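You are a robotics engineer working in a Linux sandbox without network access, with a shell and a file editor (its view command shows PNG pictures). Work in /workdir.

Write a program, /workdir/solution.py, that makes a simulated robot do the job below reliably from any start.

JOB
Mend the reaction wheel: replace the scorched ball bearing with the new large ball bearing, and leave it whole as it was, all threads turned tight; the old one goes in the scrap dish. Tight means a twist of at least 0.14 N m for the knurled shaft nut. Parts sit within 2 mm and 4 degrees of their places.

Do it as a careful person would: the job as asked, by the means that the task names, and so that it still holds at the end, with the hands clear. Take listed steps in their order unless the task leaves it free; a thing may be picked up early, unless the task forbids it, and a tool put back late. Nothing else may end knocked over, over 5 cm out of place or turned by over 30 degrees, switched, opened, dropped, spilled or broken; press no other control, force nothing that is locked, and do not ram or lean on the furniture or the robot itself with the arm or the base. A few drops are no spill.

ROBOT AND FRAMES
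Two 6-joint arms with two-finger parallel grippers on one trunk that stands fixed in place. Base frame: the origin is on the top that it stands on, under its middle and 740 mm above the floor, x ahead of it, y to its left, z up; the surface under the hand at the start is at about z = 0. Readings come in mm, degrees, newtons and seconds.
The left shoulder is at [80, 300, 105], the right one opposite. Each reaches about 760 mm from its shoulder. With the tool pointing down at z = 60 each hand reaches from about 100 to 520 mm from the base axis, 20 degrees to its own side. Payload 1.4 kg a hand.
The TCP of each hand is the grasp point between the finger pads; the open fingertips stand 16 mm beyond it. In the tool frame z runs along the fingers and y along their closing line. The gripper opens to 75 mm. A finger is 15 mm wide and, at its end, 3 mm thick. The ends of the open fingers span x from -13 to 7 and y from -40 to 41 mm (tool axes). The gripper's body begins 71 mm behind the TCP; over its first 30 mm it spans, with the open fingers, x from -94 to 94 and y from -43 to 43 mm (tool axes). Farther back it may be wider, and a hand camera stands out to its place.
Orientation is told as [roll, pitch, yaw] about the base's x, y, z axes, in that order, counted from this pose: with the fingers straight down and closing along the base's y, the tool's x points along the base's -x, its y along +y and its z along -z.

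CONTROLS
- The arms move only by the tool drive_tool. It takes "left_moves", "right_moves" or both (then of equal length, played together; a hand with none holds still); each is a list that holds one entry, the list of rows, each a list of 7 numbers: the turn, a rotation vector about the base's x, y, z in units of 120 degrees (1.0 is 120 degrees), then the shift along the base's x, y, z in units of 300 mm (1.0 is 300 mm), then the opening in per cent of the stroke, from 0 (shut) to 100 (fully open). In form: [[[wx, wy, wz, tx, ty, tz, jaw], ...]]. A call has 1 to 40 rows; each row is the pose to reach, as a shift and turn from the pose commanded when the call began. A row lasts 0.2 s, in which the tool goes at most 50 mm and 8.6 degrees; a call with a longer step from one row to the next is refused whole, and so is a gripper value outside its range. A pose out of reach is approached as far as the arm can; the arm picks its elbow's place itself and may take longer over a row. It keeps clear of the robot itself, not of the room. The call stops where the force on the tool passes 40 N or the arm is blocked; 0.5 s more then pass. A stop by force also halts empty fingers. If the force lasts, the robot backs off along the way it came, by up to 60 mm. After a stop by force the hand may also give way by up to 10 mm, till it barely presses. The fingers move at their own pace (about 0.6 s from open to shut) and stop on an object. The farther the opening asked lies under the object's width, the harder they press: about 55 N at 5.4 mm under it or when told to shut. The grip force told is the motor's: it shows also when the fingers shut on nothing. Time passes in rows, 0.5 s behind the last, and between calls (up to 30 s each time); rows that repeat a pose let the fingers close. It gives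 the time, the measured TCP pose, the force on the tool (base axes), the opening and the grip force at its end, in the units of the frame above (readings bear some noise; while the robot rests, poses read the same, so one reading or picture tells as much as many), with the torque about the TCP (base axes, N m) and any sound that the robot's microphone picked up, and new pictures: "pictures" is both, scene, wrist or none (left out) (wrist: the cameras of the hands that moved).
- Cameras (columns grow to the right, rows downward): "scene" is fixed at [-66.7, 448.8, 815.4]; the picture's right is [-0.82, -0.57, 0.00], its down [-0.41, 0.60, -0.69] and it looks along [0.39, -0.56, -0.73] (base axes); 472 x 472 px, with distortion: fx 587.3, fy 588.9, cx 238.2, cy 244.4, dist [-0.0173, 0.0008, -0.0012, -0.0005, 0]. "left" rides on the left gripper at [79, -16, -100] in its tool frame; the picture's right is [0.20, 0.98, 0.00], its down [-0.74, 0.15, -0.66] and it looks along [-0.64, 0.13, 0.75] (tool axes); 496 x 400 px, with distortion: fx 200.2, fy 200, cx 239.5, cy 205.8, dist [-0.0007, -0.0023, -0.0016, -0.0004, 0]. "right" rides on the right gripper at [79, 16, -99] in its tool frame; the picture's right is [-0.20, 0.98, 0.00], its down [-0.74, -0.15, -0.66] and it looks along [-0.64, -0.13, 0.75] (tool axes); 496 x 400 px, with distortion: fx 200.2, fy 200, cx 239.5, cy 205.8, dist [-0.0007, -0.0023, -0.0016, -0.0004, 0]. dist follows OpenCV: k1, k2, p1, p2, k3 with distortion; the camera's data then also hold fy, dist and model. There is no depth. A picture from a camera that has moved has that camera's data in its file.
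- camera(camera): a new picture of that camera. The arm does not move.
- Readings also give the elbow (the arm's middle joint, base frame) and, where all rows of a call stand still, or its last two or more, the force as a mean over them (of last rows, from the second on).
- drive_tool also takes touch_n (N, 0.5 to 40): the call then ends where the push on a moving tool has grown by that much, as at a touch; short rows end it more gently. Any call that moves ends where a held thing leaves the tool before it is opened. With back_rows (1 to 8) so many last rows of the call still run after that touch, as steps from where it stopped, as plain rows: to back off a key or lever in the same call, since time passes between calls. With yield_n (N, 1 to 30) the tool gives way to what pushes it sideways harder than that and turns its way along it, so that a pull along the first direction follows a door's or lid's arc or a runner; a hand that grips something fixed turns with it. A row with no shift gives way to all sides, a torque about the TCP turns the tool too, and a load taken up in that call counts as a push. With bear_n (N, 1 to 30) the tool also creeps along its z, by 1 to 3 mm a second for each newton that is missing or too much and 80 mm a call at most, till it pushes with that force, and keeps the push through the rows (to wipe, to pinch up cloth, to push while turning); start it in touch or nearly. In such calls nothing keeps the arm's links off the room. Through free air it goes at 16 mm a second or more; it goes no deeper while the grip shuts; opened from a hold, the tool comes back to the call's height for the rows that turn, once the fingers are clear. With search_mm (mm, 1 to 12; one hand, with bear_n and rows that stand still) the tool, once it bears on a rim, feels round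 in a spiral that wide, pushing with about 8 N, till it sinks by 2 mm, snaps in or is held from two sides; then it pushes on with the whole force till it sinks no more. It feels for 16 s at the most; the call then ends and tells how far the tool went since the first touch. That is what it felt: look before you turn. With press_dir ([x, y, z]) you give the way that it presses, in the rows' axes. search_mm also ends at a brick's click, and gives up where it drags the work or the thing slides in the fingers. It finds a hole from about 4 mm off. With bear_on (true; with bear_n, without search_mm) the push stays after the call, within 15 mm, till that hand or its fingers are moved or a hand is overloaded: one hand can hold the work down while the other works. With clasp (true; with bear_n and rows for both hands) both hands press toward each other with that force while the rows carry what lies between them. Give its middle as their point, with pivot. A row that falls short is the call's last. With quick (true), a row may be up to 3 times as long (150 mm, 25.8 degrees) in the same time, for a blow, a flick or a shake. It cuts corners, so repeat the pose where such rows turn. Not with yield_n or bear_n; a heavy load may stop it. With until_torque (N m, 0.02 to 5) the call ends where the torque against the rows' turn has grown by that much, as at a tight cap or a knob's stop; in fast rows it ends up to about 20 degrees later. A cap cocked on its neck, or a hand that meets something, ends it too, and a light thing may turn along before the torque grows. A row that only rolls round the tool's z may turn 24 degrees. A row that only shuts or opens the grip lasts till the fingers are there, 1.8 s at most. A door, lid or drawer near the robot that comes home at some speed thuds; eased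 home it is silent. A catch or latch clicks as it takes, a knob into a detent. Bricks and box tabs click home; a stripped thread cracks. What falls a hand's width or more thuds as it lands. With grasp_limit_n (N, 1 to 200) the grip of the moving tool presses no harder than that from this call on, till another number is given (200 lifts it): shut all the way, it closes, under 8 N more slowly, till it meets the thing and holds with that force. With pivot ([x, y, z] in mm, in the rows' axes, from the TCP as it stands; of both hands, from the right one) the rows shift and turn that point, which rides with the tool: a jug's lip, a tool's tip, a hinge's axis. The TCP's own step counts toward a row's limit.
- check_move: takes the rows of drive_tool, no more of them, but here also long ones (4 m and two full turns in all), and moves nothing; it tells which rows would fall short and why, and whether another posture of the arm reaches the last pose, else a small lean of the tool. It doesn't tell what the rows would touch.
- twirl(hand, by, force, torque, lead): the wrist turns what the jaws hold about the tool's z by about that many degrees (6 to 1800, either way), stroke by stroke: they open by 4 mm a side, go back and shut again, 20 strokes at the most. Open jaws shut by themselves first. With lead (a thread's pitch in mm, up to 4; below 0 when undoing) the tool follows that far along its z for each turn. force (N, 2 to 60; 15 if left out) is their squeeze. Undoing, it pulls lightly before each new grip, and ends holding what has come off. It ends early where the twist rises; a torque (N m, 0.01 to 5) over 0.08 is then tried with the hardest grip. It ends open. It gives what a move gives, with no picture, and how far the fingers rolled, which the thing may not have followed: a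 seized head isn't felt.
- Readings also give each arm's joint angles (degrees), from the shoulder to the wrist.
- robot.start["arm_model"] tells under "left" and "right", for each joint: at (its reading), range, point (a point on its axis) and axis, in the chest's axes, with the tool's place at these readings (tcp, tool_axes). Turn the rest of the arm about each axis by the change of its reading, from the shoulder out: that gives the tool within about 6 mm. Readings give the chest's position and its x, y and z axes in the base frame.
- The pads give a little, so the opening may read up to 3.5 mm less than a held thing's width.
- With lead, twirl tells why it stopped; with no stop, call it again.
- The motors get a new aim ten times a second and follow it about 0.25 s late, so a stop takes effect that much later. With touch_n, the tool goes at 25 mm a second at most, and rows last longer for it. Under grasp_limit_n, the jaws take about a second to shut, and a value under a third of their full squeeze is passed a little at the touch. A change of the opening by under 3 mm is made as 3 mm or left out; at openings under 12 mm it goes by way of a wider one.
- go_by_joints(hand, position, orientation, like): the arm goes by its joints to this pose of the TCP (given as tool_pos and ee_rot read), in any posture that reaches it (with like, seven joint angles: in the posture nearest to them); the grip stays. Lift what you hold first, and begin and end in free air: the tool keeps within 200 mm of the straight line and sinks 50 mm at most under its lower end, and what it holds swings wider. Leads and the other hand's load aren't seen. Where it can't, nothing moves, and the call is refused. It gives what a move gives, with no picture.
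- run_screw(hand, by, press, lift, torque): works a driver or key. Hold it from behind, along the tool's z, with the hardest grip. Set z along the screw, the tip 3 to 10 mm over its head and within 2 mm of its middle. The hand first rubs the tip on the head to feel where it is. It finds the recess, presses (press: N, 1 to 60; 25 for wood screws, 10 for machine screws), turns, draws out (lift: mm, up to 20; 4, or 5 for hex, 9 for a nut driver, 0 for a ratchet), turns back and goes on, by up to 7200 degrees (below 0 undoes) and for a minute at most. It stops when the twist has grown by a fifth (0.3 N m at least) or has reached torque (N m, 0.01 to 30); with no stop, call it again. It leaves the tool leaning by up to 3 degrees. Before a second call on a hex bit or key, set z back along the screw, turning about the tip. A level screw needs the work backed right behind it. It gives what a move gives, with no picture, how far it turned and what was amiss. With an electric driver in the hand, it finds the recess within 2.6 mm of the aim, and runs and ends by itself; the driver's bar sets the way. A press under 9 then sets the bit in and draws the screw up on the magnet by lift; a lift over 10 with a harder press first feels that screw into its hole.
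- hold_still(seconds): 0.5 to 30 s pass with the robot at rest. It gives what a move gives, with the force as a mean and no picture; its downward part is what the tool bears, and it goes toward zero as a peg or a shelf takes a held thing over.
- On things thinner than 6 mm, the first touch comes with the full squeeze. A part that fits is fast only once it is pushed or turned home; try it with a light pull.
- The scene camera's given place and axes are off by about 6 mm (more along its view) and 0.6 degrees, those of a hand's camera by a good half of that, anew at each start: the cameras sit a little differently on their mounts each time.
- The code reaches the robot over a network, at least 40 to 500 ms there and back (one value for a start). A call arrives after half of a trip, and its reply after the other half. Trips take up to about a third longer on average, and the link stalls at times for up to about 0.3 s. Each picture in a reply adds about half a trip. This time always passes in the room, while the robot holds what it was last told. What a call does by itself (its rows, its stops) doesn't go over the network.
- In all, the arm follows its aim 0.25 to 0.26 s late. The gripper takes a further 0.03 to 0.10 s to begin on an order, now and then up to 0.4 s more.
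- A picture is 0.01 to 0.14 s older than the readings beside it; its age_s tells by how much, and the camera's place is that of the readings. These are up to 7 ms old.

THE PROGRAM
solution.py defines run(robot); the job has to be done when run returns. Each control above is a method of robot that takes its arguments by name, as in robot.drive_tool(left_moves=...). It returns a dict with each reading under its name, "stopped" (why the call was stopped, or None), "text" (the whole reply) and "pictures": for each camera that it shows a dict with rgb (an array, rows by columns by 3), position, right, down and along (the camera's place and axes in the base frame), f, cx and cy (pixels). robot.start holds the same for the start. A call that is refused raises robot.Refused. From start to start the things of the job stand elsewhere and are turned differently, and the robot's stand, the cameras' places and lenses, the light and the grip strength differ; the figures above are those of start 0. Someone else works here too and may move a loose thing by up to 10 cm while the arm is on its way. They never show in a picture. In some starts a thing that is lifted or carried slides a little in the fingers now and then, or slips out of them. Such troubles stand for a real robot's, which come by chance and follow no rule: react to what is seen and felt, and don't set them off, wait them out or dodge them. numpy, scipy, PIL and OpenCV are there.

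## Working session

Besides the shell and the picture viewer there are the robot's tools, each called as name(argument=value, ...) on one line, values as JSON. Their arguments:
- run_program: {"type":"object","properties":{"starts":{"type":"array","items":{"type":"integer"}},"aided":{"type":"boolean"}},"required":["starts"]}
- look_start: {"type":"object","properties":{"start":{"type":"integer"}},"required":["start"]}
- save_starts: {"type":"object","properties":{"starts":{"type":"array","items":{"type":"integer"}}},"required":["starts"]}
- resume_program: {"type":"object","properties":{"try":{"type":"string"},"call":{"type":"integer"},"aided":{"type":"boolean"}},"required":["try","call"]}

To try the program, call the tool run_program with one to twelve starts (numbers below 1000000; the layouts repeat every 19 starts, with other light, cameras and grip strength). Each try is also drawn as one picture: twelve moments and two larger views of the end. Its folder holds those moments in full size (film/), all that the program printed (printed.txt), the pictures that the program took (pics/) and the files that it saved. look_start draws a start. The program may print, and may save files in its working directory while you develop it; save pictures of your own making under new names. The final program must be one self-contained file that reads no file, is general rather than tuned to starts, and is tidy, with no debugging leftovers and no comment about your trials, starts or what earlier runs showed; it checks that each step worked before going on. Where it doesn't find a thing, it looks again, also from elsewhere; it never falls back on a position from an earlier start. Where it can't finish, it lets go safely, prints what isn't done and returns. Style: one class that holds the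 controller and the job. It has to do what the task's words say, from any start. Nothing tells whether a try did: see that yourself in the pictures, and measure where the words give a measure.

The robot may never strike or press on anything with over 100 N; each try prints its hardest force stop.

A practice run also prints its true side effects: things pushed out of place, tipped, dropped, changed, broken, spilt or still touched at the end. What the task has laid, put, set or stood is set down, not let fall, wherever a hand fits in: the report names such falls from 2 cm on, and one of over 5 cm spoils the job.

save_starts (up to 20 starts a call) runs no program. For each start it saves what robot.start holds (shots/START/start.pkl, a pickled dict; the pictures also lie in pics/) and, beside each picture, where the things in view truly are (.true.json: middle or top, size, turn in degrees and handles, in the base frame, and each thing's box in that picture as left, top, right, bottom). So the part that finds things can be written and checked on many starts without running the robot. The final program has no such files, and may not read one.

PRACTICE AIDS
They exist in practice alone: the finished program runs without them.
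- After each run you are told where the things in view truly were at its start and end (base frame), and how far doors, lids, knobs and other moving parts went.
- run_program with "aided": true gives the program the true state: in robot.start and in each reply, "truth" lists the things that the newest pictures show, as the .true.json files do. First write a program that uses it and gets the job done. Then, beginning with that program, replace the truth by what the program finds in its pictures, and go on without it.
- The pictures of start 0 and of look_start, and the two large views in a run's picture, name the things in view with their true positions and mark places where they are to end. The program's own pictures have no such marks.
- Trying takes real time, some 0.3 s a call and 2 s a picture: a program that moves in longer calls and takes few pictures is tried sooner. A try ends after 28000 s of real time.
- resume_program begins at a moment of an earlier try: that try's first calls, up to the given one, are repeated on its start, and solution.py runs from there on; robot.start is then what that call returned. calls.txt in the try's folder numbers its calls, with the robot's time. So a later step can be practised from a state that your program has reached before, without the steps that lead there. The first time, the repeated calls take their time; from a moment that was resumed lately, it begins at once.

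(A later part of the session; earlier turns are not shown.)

```bash
cd /workdir/dev; cat p1_arm.py | sed -n '100,420p'
```

```text
        return np.r_[self.column, height] + turn(UP * direction)[:, 0] * distance

    def joints_for(self, goal, slack=0.0):
        """Joint angles for a pose with the elbow up, or None if it is out of reach."""
        direction = self.bearing_of(goal[:3, 3])
        heading = turn(-UP * direction) @ goal[:3, 1]
        seed = np.array([self.home[0] + direction * self.axes[0, 2], 20, 95, 65, 90, 0])
        seed[5] = np.degrees(np.arctan2(-heading[0], heading[1]))
        q, good = self.solve(goal, seed, slack=slack)
        return q if good else None

    # ---------------------------------------------------------------- moving

    def call(self, control, **arguments):
        try:
            reply = getattr(self.robot, control)(**arguments)
        except self.robot.Refused as error:
            raise RuntimeError('a call was refused: %s' % error) from error
        self.now.update({'pictures': {}, 'stopped': None, **reply})
        self.read_joints()
        return reply

    def moves(self, aims):
        twists = [gap(aim, self.aim) for aim in aims]
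        rows = [[*(t[3:] / 120), *(t[:3] / 300), min(self.jaw / 0.75, 100.0)] for t in twists]
        return {self.hand + '_moves': [np.array(rows).tolist()]}

    def drive(self, aims, may_stop=False, **options):
        """Send commanded poses as rows; tell whether they all ran without a stop."""
        while aims:
            batch, aims = aims[:40], aims[40:]
            extra = dict(options, pictures='none') if aims else options
            reply = self.call('drive_tool', **self.moves(batch), **extra)
            trouble = reply['stopped'] or next((key for key in reply if 'out of reach' in key), None)
            self.aims[self.hand] = self.read_pose(self.hand) if trouble else batch[-1]
            self.blocked = bool(reply['stopped'])
            if self.held and trouble:
                self.call('hold_still', seconds=0.5)
            if self.held and self.width < PARTS[self.held.name].width - 6:
                name = self.held.name
                self.lost_at[name], self.held = self.load_foot(), None
                raise RuntimeError('the %s slipped out of the fingers' % name)
            if trouble and not may_stop:
                raise RuntimeError('a move was cut short: %s' % trouble)
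            if trouble:
                return False
        return True

    def between(self, start, end, share):
        """Joint angles part way along a straight path that bends only to pass the arm's column."""
        q = start + share * (end - start)
        ends = np.array([self.true_chain(angles)[0][:3, 3] for angles in (start, end)])
        point = ends[0] + share * (ends[1] - ends[0])
        least = min(*np.linalg.norm(ends[:, :2] - self.column, axis=1), 200)
        distance = max(np.linalg.norm(point[:2] - self.column), least)
        goal = pose(self.around(self.bearing_of(point), distance, point[2]),
                    self.true_chain(q)[0][:3, :3])
        exact, good = self.solve(goal, q, slack=SLACK)
        return exact if good else q

    def is_free(self, goal):
        """Whether the arm can get to a pose, and a little way round it, clear of the robot."""
        end = self.joints_for(goal)
        if end is None:
            return False
        aims = [self.chain(self.between(self.q, end, share))[0] for share in (0.3, 0.7, 1)]
        aims += [pose(shift) @ aims[-1] for shift in circle(0, 8, 5)]
        return 'would meet' not in self.call('check_move', **self.moves(aims))['text']

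    def go(self, *goals, jaw=None, push=0.0, speed=200.0, spin=35.0, free=True, **options):
        """Take the hand through true poses, bearing what it holds and pushing upward by push.

        The command leads each joint by its friction and by what its spring gives under the load.
        After a move through free air, what is still missing corrects that lead.
        """
        path, lifts = [self.q], [self.force]
        force = UP * (push + (PARTS[self.held.name].weight if self.held else 0))
        for goal in goals:
            start, end = path[-1], self.solve(goal, path[-1], slack=SLACK)
            end = end[0] if end[1] else self.joints_for(goal, SLACK)
            if end is None:
                raise RuntimeError('a place is out of reach')
            twist = gap(goal, self.true_chain(start)[0])
            swing = max(np.linalg.norm(twist[3:]), abs(end[5] - start[5]))
            seconds = 1.6 * max(np.linalg.norm(twist[:3]) / speed, swing / spin,
                                np.linalg.norm(force - lifts[-1]) / 30)
            count = max(int(np.ceil(seconds / 0.2)), 1)
            shares = (1 - np.cos(np.pi * np.arange(1, count + 1) / count)) / 2
            path += [self.between(start, end, share) for share in shares]
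            lifts += [lifts[-1] + share * (force - lifts[-1]) for share in shares]

        def give(q, lift):
            return np.degrees(self.chain(q)[1][:3].T @ lift) / STIFFNESS

        lead = self.solve(self.aim, self.q, self.chain)[0] - self.q - give(self.q, self.force)
        side = np.clip((lead - self.bias) / self.lag, -1, 1)
        aims = []
        if jaw is not None and jaw != self.jaw:
            self.jaw, aims = jaw, [self.aim]
        for before, q, lift in zip(path, path[1:], lifts[1:]):
            side = np.clip(side + (q - before) / 0.05, -1, 1)
            angles = q + self.bias + side * self.lag + give(q, lift)
            aim = self.chain(np.clip(angles, *(self.limits + [-2, 2]).T))[0]
            last = aims[-1] if aims else self.aim
            twist = gap(aim, last)
            longest = 3 if options.get('quick') else 1
            count = int(max(np.linalg.norm(twist[:3]) / 48, np.linalg.norm(twist[3:]) / 8.3)
                        / longest) + 1
            aims += [nudge(last, twist * k / count) for k in range(1, count + 1)]
        self.force, self.q = force, path[max(len(path) - 4, 0)]
        done = self.drive(aims, **options)
        if done and free:
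            miss = np.clip(path[-1] - self.q, -0.6, 0.6) * (np.abs(side) > 0.99)
            self.bias += 0.45 * miss
            self.lag = np.clip(self.lag + 0.25 * side * miss, FRICTION / 2, FRICTION * 2)
        return done

    def set_jaw(self, width, **options):
        self.jaw = width
        return self.drive([self.aim], **options)
```

```bash
cd /workdir; grep -n "TRUTH\|==\|!!\|Trying\|##" runs/028_start9/log.txt | cut -c1-260; ls runs/028_start9 runs/028_start9/film; cat runs/028_start9/printed.txt | tail; cat dev/ex_move.py
```

```text
1:== find the things: checkpoint 0 t=0 bias [0.00 0.00 0.00 0.00 0.00 0.00] lag [0.45 0.70 0.60 0.30 0.50 0.65] err [0.0 0.0 0.0 0.0 0.0 0.0] jig [0.0 0.0 0.0] {}
2:   TRUTH large bal [42 -169] z0 tilt0 | wheel cov [0 0] z18 tilt0 | scrap dis [50 -290] z0 tilt0
22:== take the cover off: checkpoint 6 t=13 bias [0.01 -0.38 0.16 -0.06 -0.03 0.15] lag [0.35 0.40 0.51 0.39 0.48 0.57] err [0.1 0.0 -0.6 -0.5 -0.5 -2.4] jig [176.5 80.8 0.5] {'dish': '[50 -291]', 'new bearing': '[43 -168]'}
23:   TRUTH large bal [42 -169] z0 tilt0 | wheel cov [0 0] z18 tilt0 | scrap dis [50 -290] z0 tilt0
29:   !! 10 None ['heard: pop']
31:   !! 11 stopped in row 6 (left hand): the held thing left the tool; the commanded pose is now the measured one ['stopped in row 6 (left hand): the held thing left the tool; the commanded pose is now the measured one']
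32:Trying again, as the cover slipped out of the fingers.
33:== recover: checkpoint 12 t=26 bias [-0.02 -0.12 0.03 -0.08 -0.00 0.10] lag [0.36 0.54 0.43 0.40 0.43 0.48] err [0.1 -0.1 -0.5 -0.6 -0.5 -2.4] jig [176.5 80.5 0.4] {'dish': '[50 -290]', 'new bearing': '[43 -168]'}
34:   TRUTH large bal [42 -169] z0 tilt0 | wheel cov [0 0] z19 tilt0 | scrap dis [50 -290] z0 tilt0
41:== recovered: checkpoint 15 t=29 bias [-0.02 -0.12 0.05 -0.08 -0.08 0.02] lag [0.36 0.54 0.45 0.40 0.39 0.52] err [0.1 0.0 -0.6 -0.6 -0.6 -2.4] jig [176.5 80.5 0.4] {'dish': '[50 -290]', 'new bearing': '[43 -168]'}
42:   TRUTH large bal [42 -169] z0 tilt0 | wheel cov [0 0] z19 tilt0 | scrap dis [50 -290] z0 tilt0
50:## moving cover [133. 169.] -> [193. 169.] yaw 0 col 314 mast 447
56:== take the nut off: checkpoint 27 t=44 bias [-0.07 0.25 -0.13 0.04 -0.12 -0.13] lag [0.39 0.73 0.35 0.34 0.41 0.61] err [0.1 -0.0 -0.5 -0.6 -0.5 -2.4] jig [176.6 80.5 0.5] {'dish': '[49 -290]', 'new bearing': '[43 -168]', 'cover': '[195 168]'}
57:   TRUTH large bal [42 -169] z0 tilt0 | wheel cov [193 172] z0 tilt0 | scrap dis [50 -290] z0 tilt0
129:## moving nut [ -31. -131.] -> [ -91. -131.] yaw 0 col 351 mast 99
135:== take the flywheel off: checkpoint 76 t=154 bias [-0.07 0.16 -0.01 0.02 -0.02 -0.03] lag [0.26 0.58 0.40 0.35 0.30 0.52] err [-0.1 0.2 -0.6 -0.6 -0.9 -2.9] jig [175.6 80.3 0.1] {'dish': '[52 -290]', 'new bearing': '[45 -168]', 'cover': '[195 169]', 'nut'
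136:   TRUTH large bal [42 -169] z0 tilt0 | wheel cov [193 172] z0 tilt0 | scrap dis [50 -290] z0 tilt0 | flywheel [0 0] z27 tilt0 | small bal [0 0] z54 tilt0 | knurled s [-91 -130] z0 tilt0
148:## moving flywheel [ 19. 435.] -> [ -6. 338.] yaw 40 col 161 mast 451
154:== scrap the old bearing: checkpoint 98 t=180 bias [-0.10 0.03 -0.14 0.09 -0.03 -0.06] lag [0.28 0.51 0.33 0.31 0.26 0.45] err [-0.1 0.3 -0.7 -0.5 -0.9 -2.9] jig [175.6 80.3 0.1] {'dish': '[52 -290]', 'new bearing': '[45 -168]', 'cover': '[195 169]', 'nut'
155:   TRUTH large bal [42 -169] z0 tilt0 | wheel cov [193 172] z0 tilt0 | scrap dis [50 -290] z0 tilt0 | flywheel [-7 338] z0 tilt0 | small bal [-7 338] z27 tilt0 | knurled s [-91 -130] z0 tilt0
165:   !! 106 stopped in row 3 (left hand): the held thing left the tool; the commanded pose is now the measured one ['stopped in row 3 (left hand): the held thing left the tool; the commanded pose is now the measured one']
166:Trying again, as the old bearing slipped out of the fingers.
167:== recover: checkpoint 107 t=199 bias [-0.02 -0.03 -0.03 0.04 0.12 -0.12] lag [0.33 0.47 0.39 0.34 0.27 0.48] err [-0.1 0.3 -0.7 -0.5 -0.9 -2.9] jig [175.5 80.3 0.1] {'dish': '[52 -290]', 'new bearing': '[45 -168]', 'cover': '[195 169]', 'nut': '[-91 -130]
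168:   TRUTH large bal [42 -169] z0 tilt0 | wheel cov [193 172] z0 tilt0 | scrap dis [50 -290] z0 tilt0 | flywheel [-7 338] z0 tilt0 | small bal [-7 338] z27 tilt0 | knurled s [-91 -130] z0 tilt0 | scorched  [0 0] z52 tilt0
175:== recovered: checkpoint 110 t=203 bias [-0.01 0.07 -0.19 0.05 0.16 -0.15] lag [0.33 0.42 0.48 0.33 0.29 0.47] err [-0.1 0.3 -0.7 -0.5 -0.9 -2.9] jig [175.5 80.4 0.1] {'dish': '[52 -290]', 'new bearing': '[45 -168]', 'cover': '[195 169]', 'nut': '[-91 -130
176:   TRUTH large bal [42 -169] z0 tilt0 | wheel cov [193 172] z0 tilt0 | scrap dis [50 -290] z0 tilt0 | flywheel [-7 338] z0 tilt0 | small bal [-7 338] z27 tilt0 | knurled s [-91 -130] z0 tilt0 | scorched  [0 0] z52 tilt0
197:== fit the new bearing: checkpoint 122 t=220 bias [-0.14 -0.08 0.22 -0.29 -0.13 -0.18] lag [0.40 0.64 0.30 0.30 0.45 0.44] err [-0.1 0.3 -0.6 -0.5 -0.9 -2.9] jig [175.4 80.5 0.1] {'dish': '[47 -292]', 'new bearing': '[45 -168]', 'cover': '[195 169]', 'nut'
198:   TRUTH large bal [42 -169] z0 tilt0 | wheel cov [193 172] z0 tilt0 | scrap dis [50 -290] z0 tilt0 | flywheel [-7 338] z0 tilt0 | small bal [-7 338] z27 tilt0 | knurled s [-91 -130] z0 tilt0 | scorched  [52 -293] z4 tilt0
242:== fit the flywheel: checkpoint 143 t=249 bias [0.06 0.20 -0.18 0.04 -0.02 0.09] lag [0.40 0.61 0.45 0.45 0.41 0.42] err [-0.1 0.3 -0.6 -0.5 -0.9 -2.9] jig [175.4 80.7 0.2] {'dish': '[47 -293]', 'cover': '[195 169]', 'nut': '[-91 -130]', 'flywheel': '[-5 3
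243:   TRUTH large bal [0 0] z26 tilt0 | wheel cov [193 172] z0 tilt0 | scrap dis [50 -290] z0 tilt0 | flywheel [-7 338] z0 tilt0 | small bal [-7 338] z27 tilt0 | knurled s [-91 -130] z0 tilt0 | scorched  [52 -293] z4 tilt0
286:== fit the small bearing: checkpoint 165 t=287 bias [0.03 0.03 -0.12 -0.12 0.13 -0.03] lag [0.38 0.52 0.51 0.54 0.29 0.38] err [-0.2 0.3 -0.6 -0.5 -0.9 -2.9] jig [175.8 80.9 0.3] {'dish': '[46 -293]', 'cover': '[195 168]', 'nut': '[-91 -130]', 'old bearing
287:   TRUTH large bal [0 0] z26 tilt0 | wheel cov [193 172] z0 tilt0 | scrap dis [50 -290] z0 tilt0 | flywheel [0 0] z27 tilt0 | small bal [0 0] z54 tilt0 | knurled s [-91 -130] z0 tilt0 | scorched  [52 -293] z4 tilt0
292:== tighten the nut: checkpoint 166 t=288 bias [0.04 0.04 -0.14 -0.12 0.12 -0.11] lag [0.39 0.51 0.50 0.54 0.29 0.43] err [-0.2 0.3 -0.6 -0.5 -0.9 -2.9] jig [175.7 80.8 0.2] {'dish': '[46 -293]', 'cover': '[195 168]', 'nut': '[-91 -130]', 'old bearing': '[4
293:   TRUTH large bal [0 0] z26 tilt0 | wheel cov [193 172] z0 tilt0 | scrap dis [50 -290] z0 tilt0 | flywheel [0 0] z27 tilt0 | small bal [0 0] z54 tilt0 | knurled s [-91 -130] z0 tilt0 | scorched  [52 -293] z4 tilt0
305:## hold nut yaw 0 lean -5
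388:   !! 210 stopped in row 19 (left hand): the torque grew by the amount asked; the commanded pose is now the measured one ['stopped in row 19 (left hand): the torque grew by the amount asked; the commanded pose is now the measured one']
390:   !! 212 stopped in row 5 (left hand): the torque grew by the amount asked; the commanded pose is now the measured one ['stopped in row 5 (left hand): the torque grew by the amount asked; the commanded pose is now the measured one']
393:   !! 215 None ['taken']
397:== fit the cover: checkpoint 216 t=432 bias [-0.11 -0.02 -0.03 -0.15 0.03 -0.05] lag [0.34 0.48 0.54 0.46 0.30 0.52] err [-0.3 0.5 -0.8 -0.5 -0.9 -3.1] jig [175.8 80.3 0.1] {'dish': '[47 -292]', 'cover': '[194 170]', 'old bearing': '[47 -292]'}
398:   TRUTH large bal [0 0] z26 tilt0 | wheel cov [193 172] z0 tilt0 | scrap dis [50 -290] z0 tilt0 | flywheel [0 0] z27 tilt0 | small bal [0 0] z54 tilt0 | knurled s [0 0] z65 tilt0 | scorched  [52 -293] z4 tilt0
416:## inspect cover 218-230 at [134 170] est [192 172 42] tilt 2 true [193 172 43] tilt 0
455:   !! 245 None ['heard: snap']
469:== end: checkpoint 253 t=501 bias [-0.04 -0.07 0.02 -0.31 0.02 0.06] lag [0.42 0.76 0.63 0.47 0.46 0.35] err [-0.3 0.6 -0.9 -0.5 -1.1 -3.2] jig [175.7 79.9 -0.0] {'dish': '[48 -292]', 'old bearing': '[48 -292]'}
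470:   TRUTH large bal [0 0] z26 tilt0 | wheel cov [0 0] z18 tilt0 | scrap dis [50 -290] z0 tilt0 | flywheel [0 0] z27 tilt0 | small bal [0 0] z54 tilt0 | knurled s [0 0] z65 tilt0 | scorched  [52 -293] z4 tilt0
runs/028_start9:
calls.txt
ck_0.pkl
ck_107.pkl
ck_110.pkl
ck_12.pkl
ck_122.pkl
ck_143.pkl
ck_15.pkl
ck_165.pkl
ck_166.pkl
ck_216.pkl
ck_253.pkl
ck_27.pkl
ck_6.pkl
ck_76.pkl
ck_98.pkl
film
film.png
joints.txt
log.txt
pics
printed.txt
solution.py
views.pkl

runs/028_start9/film:
00_0s.png
01_25s.png
02_55s.png
03_74s.png
04_103s.png
05_137s.png
06_176s.png
07_221s.png
08_275s.png
09_327s.png
10_410s.png
11_501s.png
## moving cover [133. 169.] -> [193. 169.] yaw 0 col 314 mast 447
## moving nut [ -31. -131.] -> [ -91. -131.] yaw 0 col 351 mast 99
## moving flywheel [ 19. 435.] -> [ -6. 338.] yaw 40 col 161 mast 451
Trying again, as the old bearing slipped out of the fingers.
== recover: checkpoint 107 t=199 bia
   TRUTH large bal [42 -169] z0 tilt0 | wheel cov [193 172] z0 tilt0 | scrap dis [50 -290] z0 tilt0 | flywheel [-7 338] z0 tilt0 | small bal [-7 338] z27 tilt0 | knurled s [-91 -130] z0 tilt0 | scorched  [0 0] z52 tilt0
## hold nut yaw 0 lean -5
## inspect cover 218-230 at [134 170] est [192 172 42] tilt 2 true [193 172 43] tilt 0
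The wheel is mended.
   TRUTH large bal [0 0] z26 tilt0 | wheel cov [0 0] z18 tilt0 | scrap dis [50 -290] z0 tilt0 | flywheel [0 0] z27 tilt0 | small bal [0 0] z54 tilt0 | knurled s [0 0] z65 tilt0 | scorched  [52 -293] z4 tilt0
_set_down=WheelMender.set_down
def _moved_down(s):
    name=s.held.name; done=s.__dict__.setdefault('moved',[])
    if name in done: return _set_down(s)
    done.append(name); part=PARTS[name]; spot=s.parking_spot(name); stance=s.stance()
    ob=s.obstacles(); pts=s.hand_points(part.width+14); c=[]
    wall=np.array(s.wall)
    for r in (60,80,100):
        for p in spot+circle(0,r,24):
            if (np.linalg.norm(ob[:,:2]-p[:2],axis=1)-ob[:,2]).min()>part.radius+8 and not s.on_jig(p,part.radius+6):
                key={'robot':min(np.linalg.norm(p[:2]-s.column)-20,np.linalg.norm(p[:2])),'crowd':np.sort(np.linalg.norm(ob[:,:2]-p[:2],axis=1)-ob[:,2]+1000*(ob[:,3]<50))[0]}[MODE]
                c.append((key,p))
    for _,p in sorted(c,key=lambda x:x[0]):
        for yaw in (0,-40,40,-80,80):
            g=s.hand_for(p,stance,yaw)
            if s.clearances(g,pts,ob).min()>3 and s.is_free(g) and s.is_free(s.reach(p+UP*16,stance,yaw)): break
        else: continue
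        print('## moving',name,(spot-s.jig[:3,3])[:2].round(),'->',(p-s.jig[:3,3])[:2].round(),'yaw',yaw,'col %.0f mast %.0f'%(np.linalg.norm(p[:2]-s.column),np.linalg.norm(p[:2])))
        s.travel(p+UP*16,stance,yaw); s.look()
        s.go(s.reach(p,stance,yaw),speed=30,free=False,push=-part.weight-1)
        s.places[name]=pose(p); s.release(); s.rise(part.top-part.toe+16); s.__dict__.setdefault('fake',{})[name]=pose(spot); return
    _set_down(s)
WheelMender.set_down=_moved_down
_fetch=WheelMender.fetch
def _fetch2(s,name):
    if name in getattr(s,'fake',{}): s.places[name]=s.fake.pop(name)
    _fetch(s,name)
WheelMender.fetch=_fetch2
```

View /workdir/runs/028_start9/film.png

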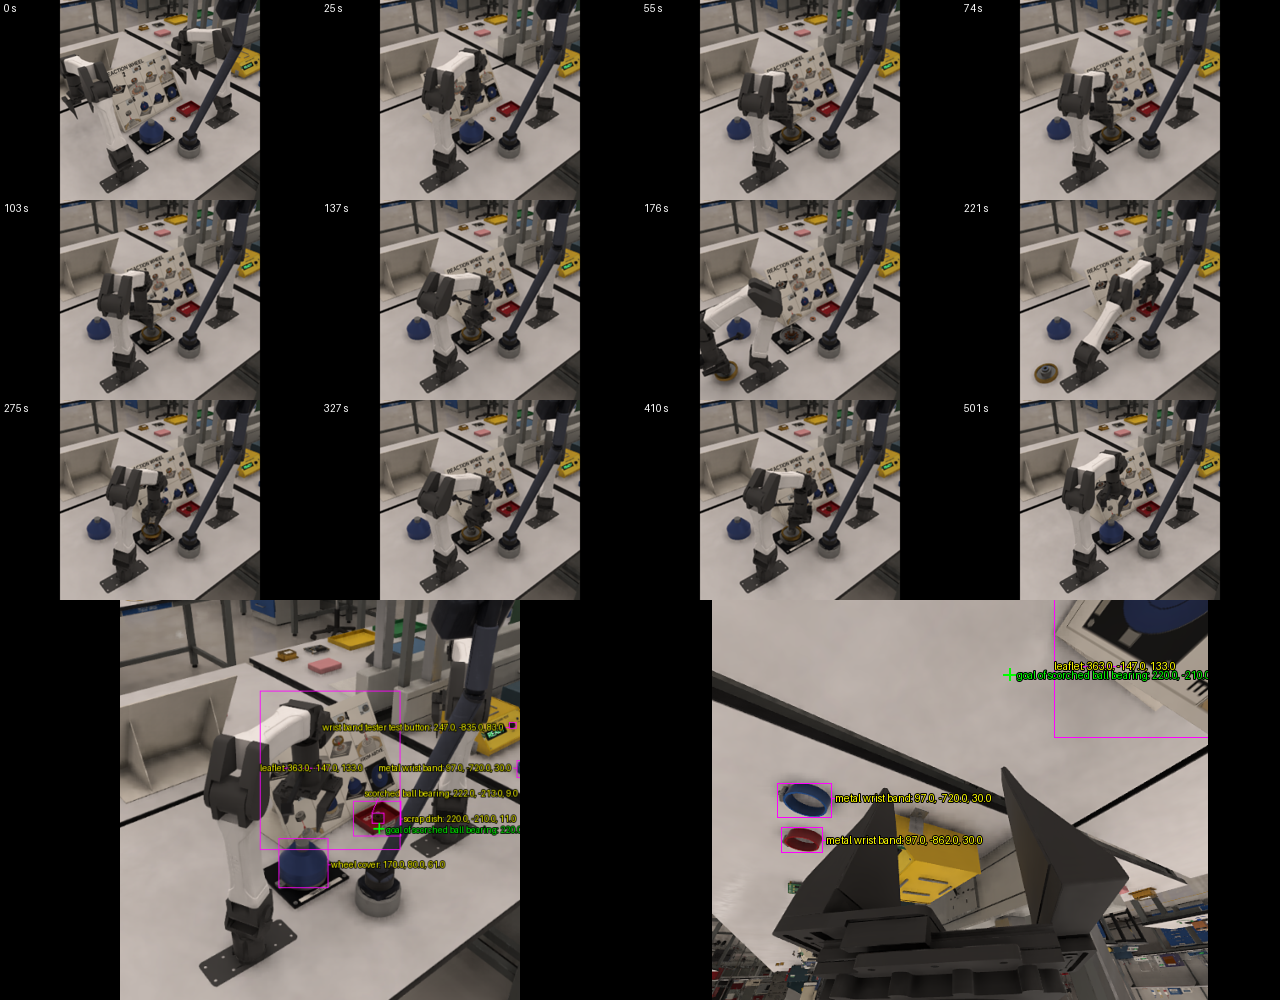

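```bash
cd /workdir/dev; cat p3_hand.py
```

```text
    # ---------------------------------------------------------------- reaching and carrying

    @staticmethod
    def grip_of(name, lean=0.0):
        """An upright part's pose in tool axes when it is gripped with the hand leaning outward."""
        axes = leaning(lean)
        toe = ((PAD_MIDDLE - FINGER_EDGE[1:3]) @ axes[:, 2]).max()
        return pose(PAD_MIDDLE - axes[:, 2] * (PARTS[name].toe + toe), axes)

    @staticmethod
    def lean_in(grip):
        """The outward lean of the hand that stands a gripped part upright."""
        return np.degrees(np.arctan2(-grip[0, 2], -grip[2, 2]))

    def stance(self):
        """A grip whose foot is under the held part when that is as upright as it can be put."""
        part, grip = PARTS[self.held.name], self.held.pose
        lean = np.clip(self.lean_in(grip), *PUT_LEANS)
        axes = turn([0, lean - self.lean_in(grip), 0]) @ grip[:3, :3]
        middle = carry(grip, UP * part.top / 2)
        points = np.vstack([carry(grip, solid(part.profile)), *self.hand_pieces(self.width)[1:]])
        return pose(middle + axes[:, 2] * ((points - middle) @ axes[:, 2]).min(), axes)

    def hand_for(self, foot, grip, yaw=0.0):
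        """The hand's pose that stands a gripped part upright at foot."""
        axes = turn(UP * (self.bearing_of(foot) + yaw)) @ DOWN
        axes = tilt_to(axes @ grip[:3, 2], UP) @ axes
        return pose(foot - axes @ grip[:3, 3], axes)

    def eased(self, goal, pivot, leeway=0):
        """A pose of the hand, tipped about a point and shifted outward no more than the arm needs."""
        outward, sideways, _ = turn(UP * self.bearing_of(pivot)).T
        for shift, tip in sorted(product(range(0, leeway + 1, 20), range(0, 66, 2)), key=sum):
            tipped = pose(outward * shift) @ about(pivot, turn(-sideways * tip)) @ goal
            if self.joints_for(tipped) is not None:
                return tipped
        raise RuntimeError('a place is out of reach')

    def reach(self, foot, grip, yaw=0.0):
        return self.eased(self.hand_for(foot, grip, yaw), foot)

    def raised(self, goal, height):
        goal = pose(UP * height) @ goal
        pivot = carry(goal, self.held.pose[:3, 3] if self.held else [0, 0, 0])
        return self.eased(goal, pivot, 80)

    def yaw_of(self, grip):
        """How far the hand is rolled from facing away from the arm's column."""
        heading = turn(-UP * self.bearing_of(carry(self.tool, grip[:3, 3]))) @ self.tool[:3, 1]
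        return np.degrees(np.arctan2(-heading[0], heading[1]))

    def obstacles(self, skip=None):
        """Upright cylinders (x, y, radius, top) round all that the hand has to keep off."""
        mast = self.now['chest position'][:2]
        cylinders = [(*mast, 48, 85), (*mast, 28, 900), (*self.column, 62, 900),
                     (self.column[0], -self.column[1], 62, 900), *self.wall]
        cylinders += [(*self.jig[:2, 3], radius, height) for height, radius in TRAY]
        cylinders += [(*carry(self.jig, [*corner * 0.6, 0])[:2], 46, 12) for corner in PLATE]
        cylinders += [(*snag[:2], 50, 95) for snag in self.snags]
        stands = {**self.places, **{name: self.on_shaft(name) for name in self.stack}}
        stands.pop(skip, None)
        for name, frame in stands.items():
            if name == 'dish':
                cylinders += [(*carry(frame, [x, y, 0])[:2], 25, DISH.top)
                              for x in (-35, 0, 35) for y in (-20, 20)]
                continue
            for height, radius in PARTS[name].profile:
                rim = carry(frame, circle(height, radius, 8))
                cylinders.append((*rim.mean(axis=0)[:2], radius, rim[:, 2].max()))
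        return np.array(cylinders)

    def hand_points(self, width):
        """Points all over the hand and its load, in tool axes."""
        pieces = self.hand_pieces(width) + [box(CAMERA_BODY)]
        pieces += [(box(CARRIAGE) + [0, width / 2, 0]) * [1, side, 1] for side in (1, -1)]
        points = [(piece[:, None] + share * (piece - piece[:, None])).reshape(-1, 3)
                  for piece in pieces for share in (0.25, 0.5)]
        if self.held:
            points.append(carry(self.held.pose, solid(PARTS[self.held.name].profile[:2])[::4]))
        return np.unique(np.vstack(points).round(1), axis=0)

    @staticmethod
    def clearances(goal, points, obstacles):
        """How far points in tool axes stay from each of the obstacles."""
        points = carry(goal, points)
        aside = np.linalg.norm(points[:, None, :2] - obstacles[:, :2], axis=2) - obstacles[:, 2]
        return np.maximum(aside, points[:, 2:] - obstacles[:, 3]).min(axis=0)

    def route(self, goal):
        """Poses up, across and down to a goal. A load is kept as low as is safe."""
        move, points = gap(goal, self.tool), self.hand_points(max(self.jaw, self.width))
        if np.linalg.norm(move[:2]) < 12 and np.linalg.norm(move[3:]) < 15:
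            return [goal]
        obstacles, options = self.obstacles(), []
        obstacles = obstacles[obstacles[:, 3] < 500]
        for level in (46 if self.held else 96) + np.arange(0, 73, 12):
            lifts = [level - carry(end, points)[:, 2].min() for end in (self.tool, goal)]
            start = self.raised(self.tool, lifts[0]) if lifts[0] > 3 else self.tool
            end = self.raised(goal, lifts[1]) if lifts[1] > 0 else goal
            ends = (self.solve(start, self.q)[0], self.joints_for(end, SLACK))
            room = min(self.clearances(self.true_chain(self.between(*ends, share))[0], points,
                                       obstacles).min() for share in np.linspace(0.08, 0.92, 12))
            options.append((room - level / 12,
                            [start] * int(lifts[0] > 3) + [end] + [goal] * int(lifts[1] > 0)))
            if room > 9:
                return options[-1][1]
        return max(options, key=lambda option: option[0])[1]

    def travel(self, foot, grip, yaw=0.0):
        self.go(*self.route(self.reach(foot, grip, yaw)), pictures='wrist')

    def rise(self, height):
        """Go straight up, leaning outward where the arm needs that."""
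        self.go(self.raised(self.tool, height), speed=100, free=False, pictures='wrist')

    def align(self, goal_in, side, height=None, tries=4):
        """Look and correct until the hand is at the pose that goal_in reads from the view."""
        for attempt in range(tries + 1):
            goal = goal_in(self.look())
            miss = gap(goal, self.tool)
            worst = max(np.linalg.norm(miss[:2]) / side, abs(miss[2]) / (height or 1.2 * side),
                        np.linalg.norm(miss[3:5]) / max(side, 1.2))
            if worst < 1 + 0.2 * attempt or attempt == tries:
                return
            self.go(goal, pictures='wrist')

    def grasp(self, name, frame, squeeze=200):
        """Shut the fingers on a part that stands at frame."""
        self.set_jaw(0, grasp_limit_n=squeeze)
        if not -4 < self.width - PARTS[name].width < 1.5:
            raise RuntimeError('the %s could not be gripped' % name)
        self.held = SimpleNamespace(name=name, pose=np.linalg.inv(self.tool) @ frame)

    def release(self, spare=12):
        name, self.held = self.held.name, None
        self.set_jaw(PARTS[name].width + spare)

    def load_foot(self):
        return carry(self.tool, self.held.pose[:3, 3])

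    def gauge(self, view, spread=(1.5, 1.5, 1.5)):
        """Measure how the held part sits, also if it has slid or swung between the pads."""
        name, frame = self.held.name, view.tool @ self.held.pose
        steps = np.arange(-10, 10.1)
        shifts = box([steps, [0], steps + 3]) @ view.tool[:3, :3].T
        swings = [about(PAD_MIDDLE, turn([0, swing, 0])) for swing in range(-24, 25, 6)]
        slid = max((self.scan_part(view, name, view.tool @ swing @ self.held.pose, shifts)
                    for swing in swings), key=lambda pair: pair[1])[0]
        found = self.fit_part(view, name, frame, spread, 4)
        other = self.fit_part(view, name, slid, (2, 2, 4))
        if other.count > 1.3 * found.count + 3:
            found = other
        if found.good:
            self.held.pose = np.linalg.inv(view.tool) @ found.pose
```

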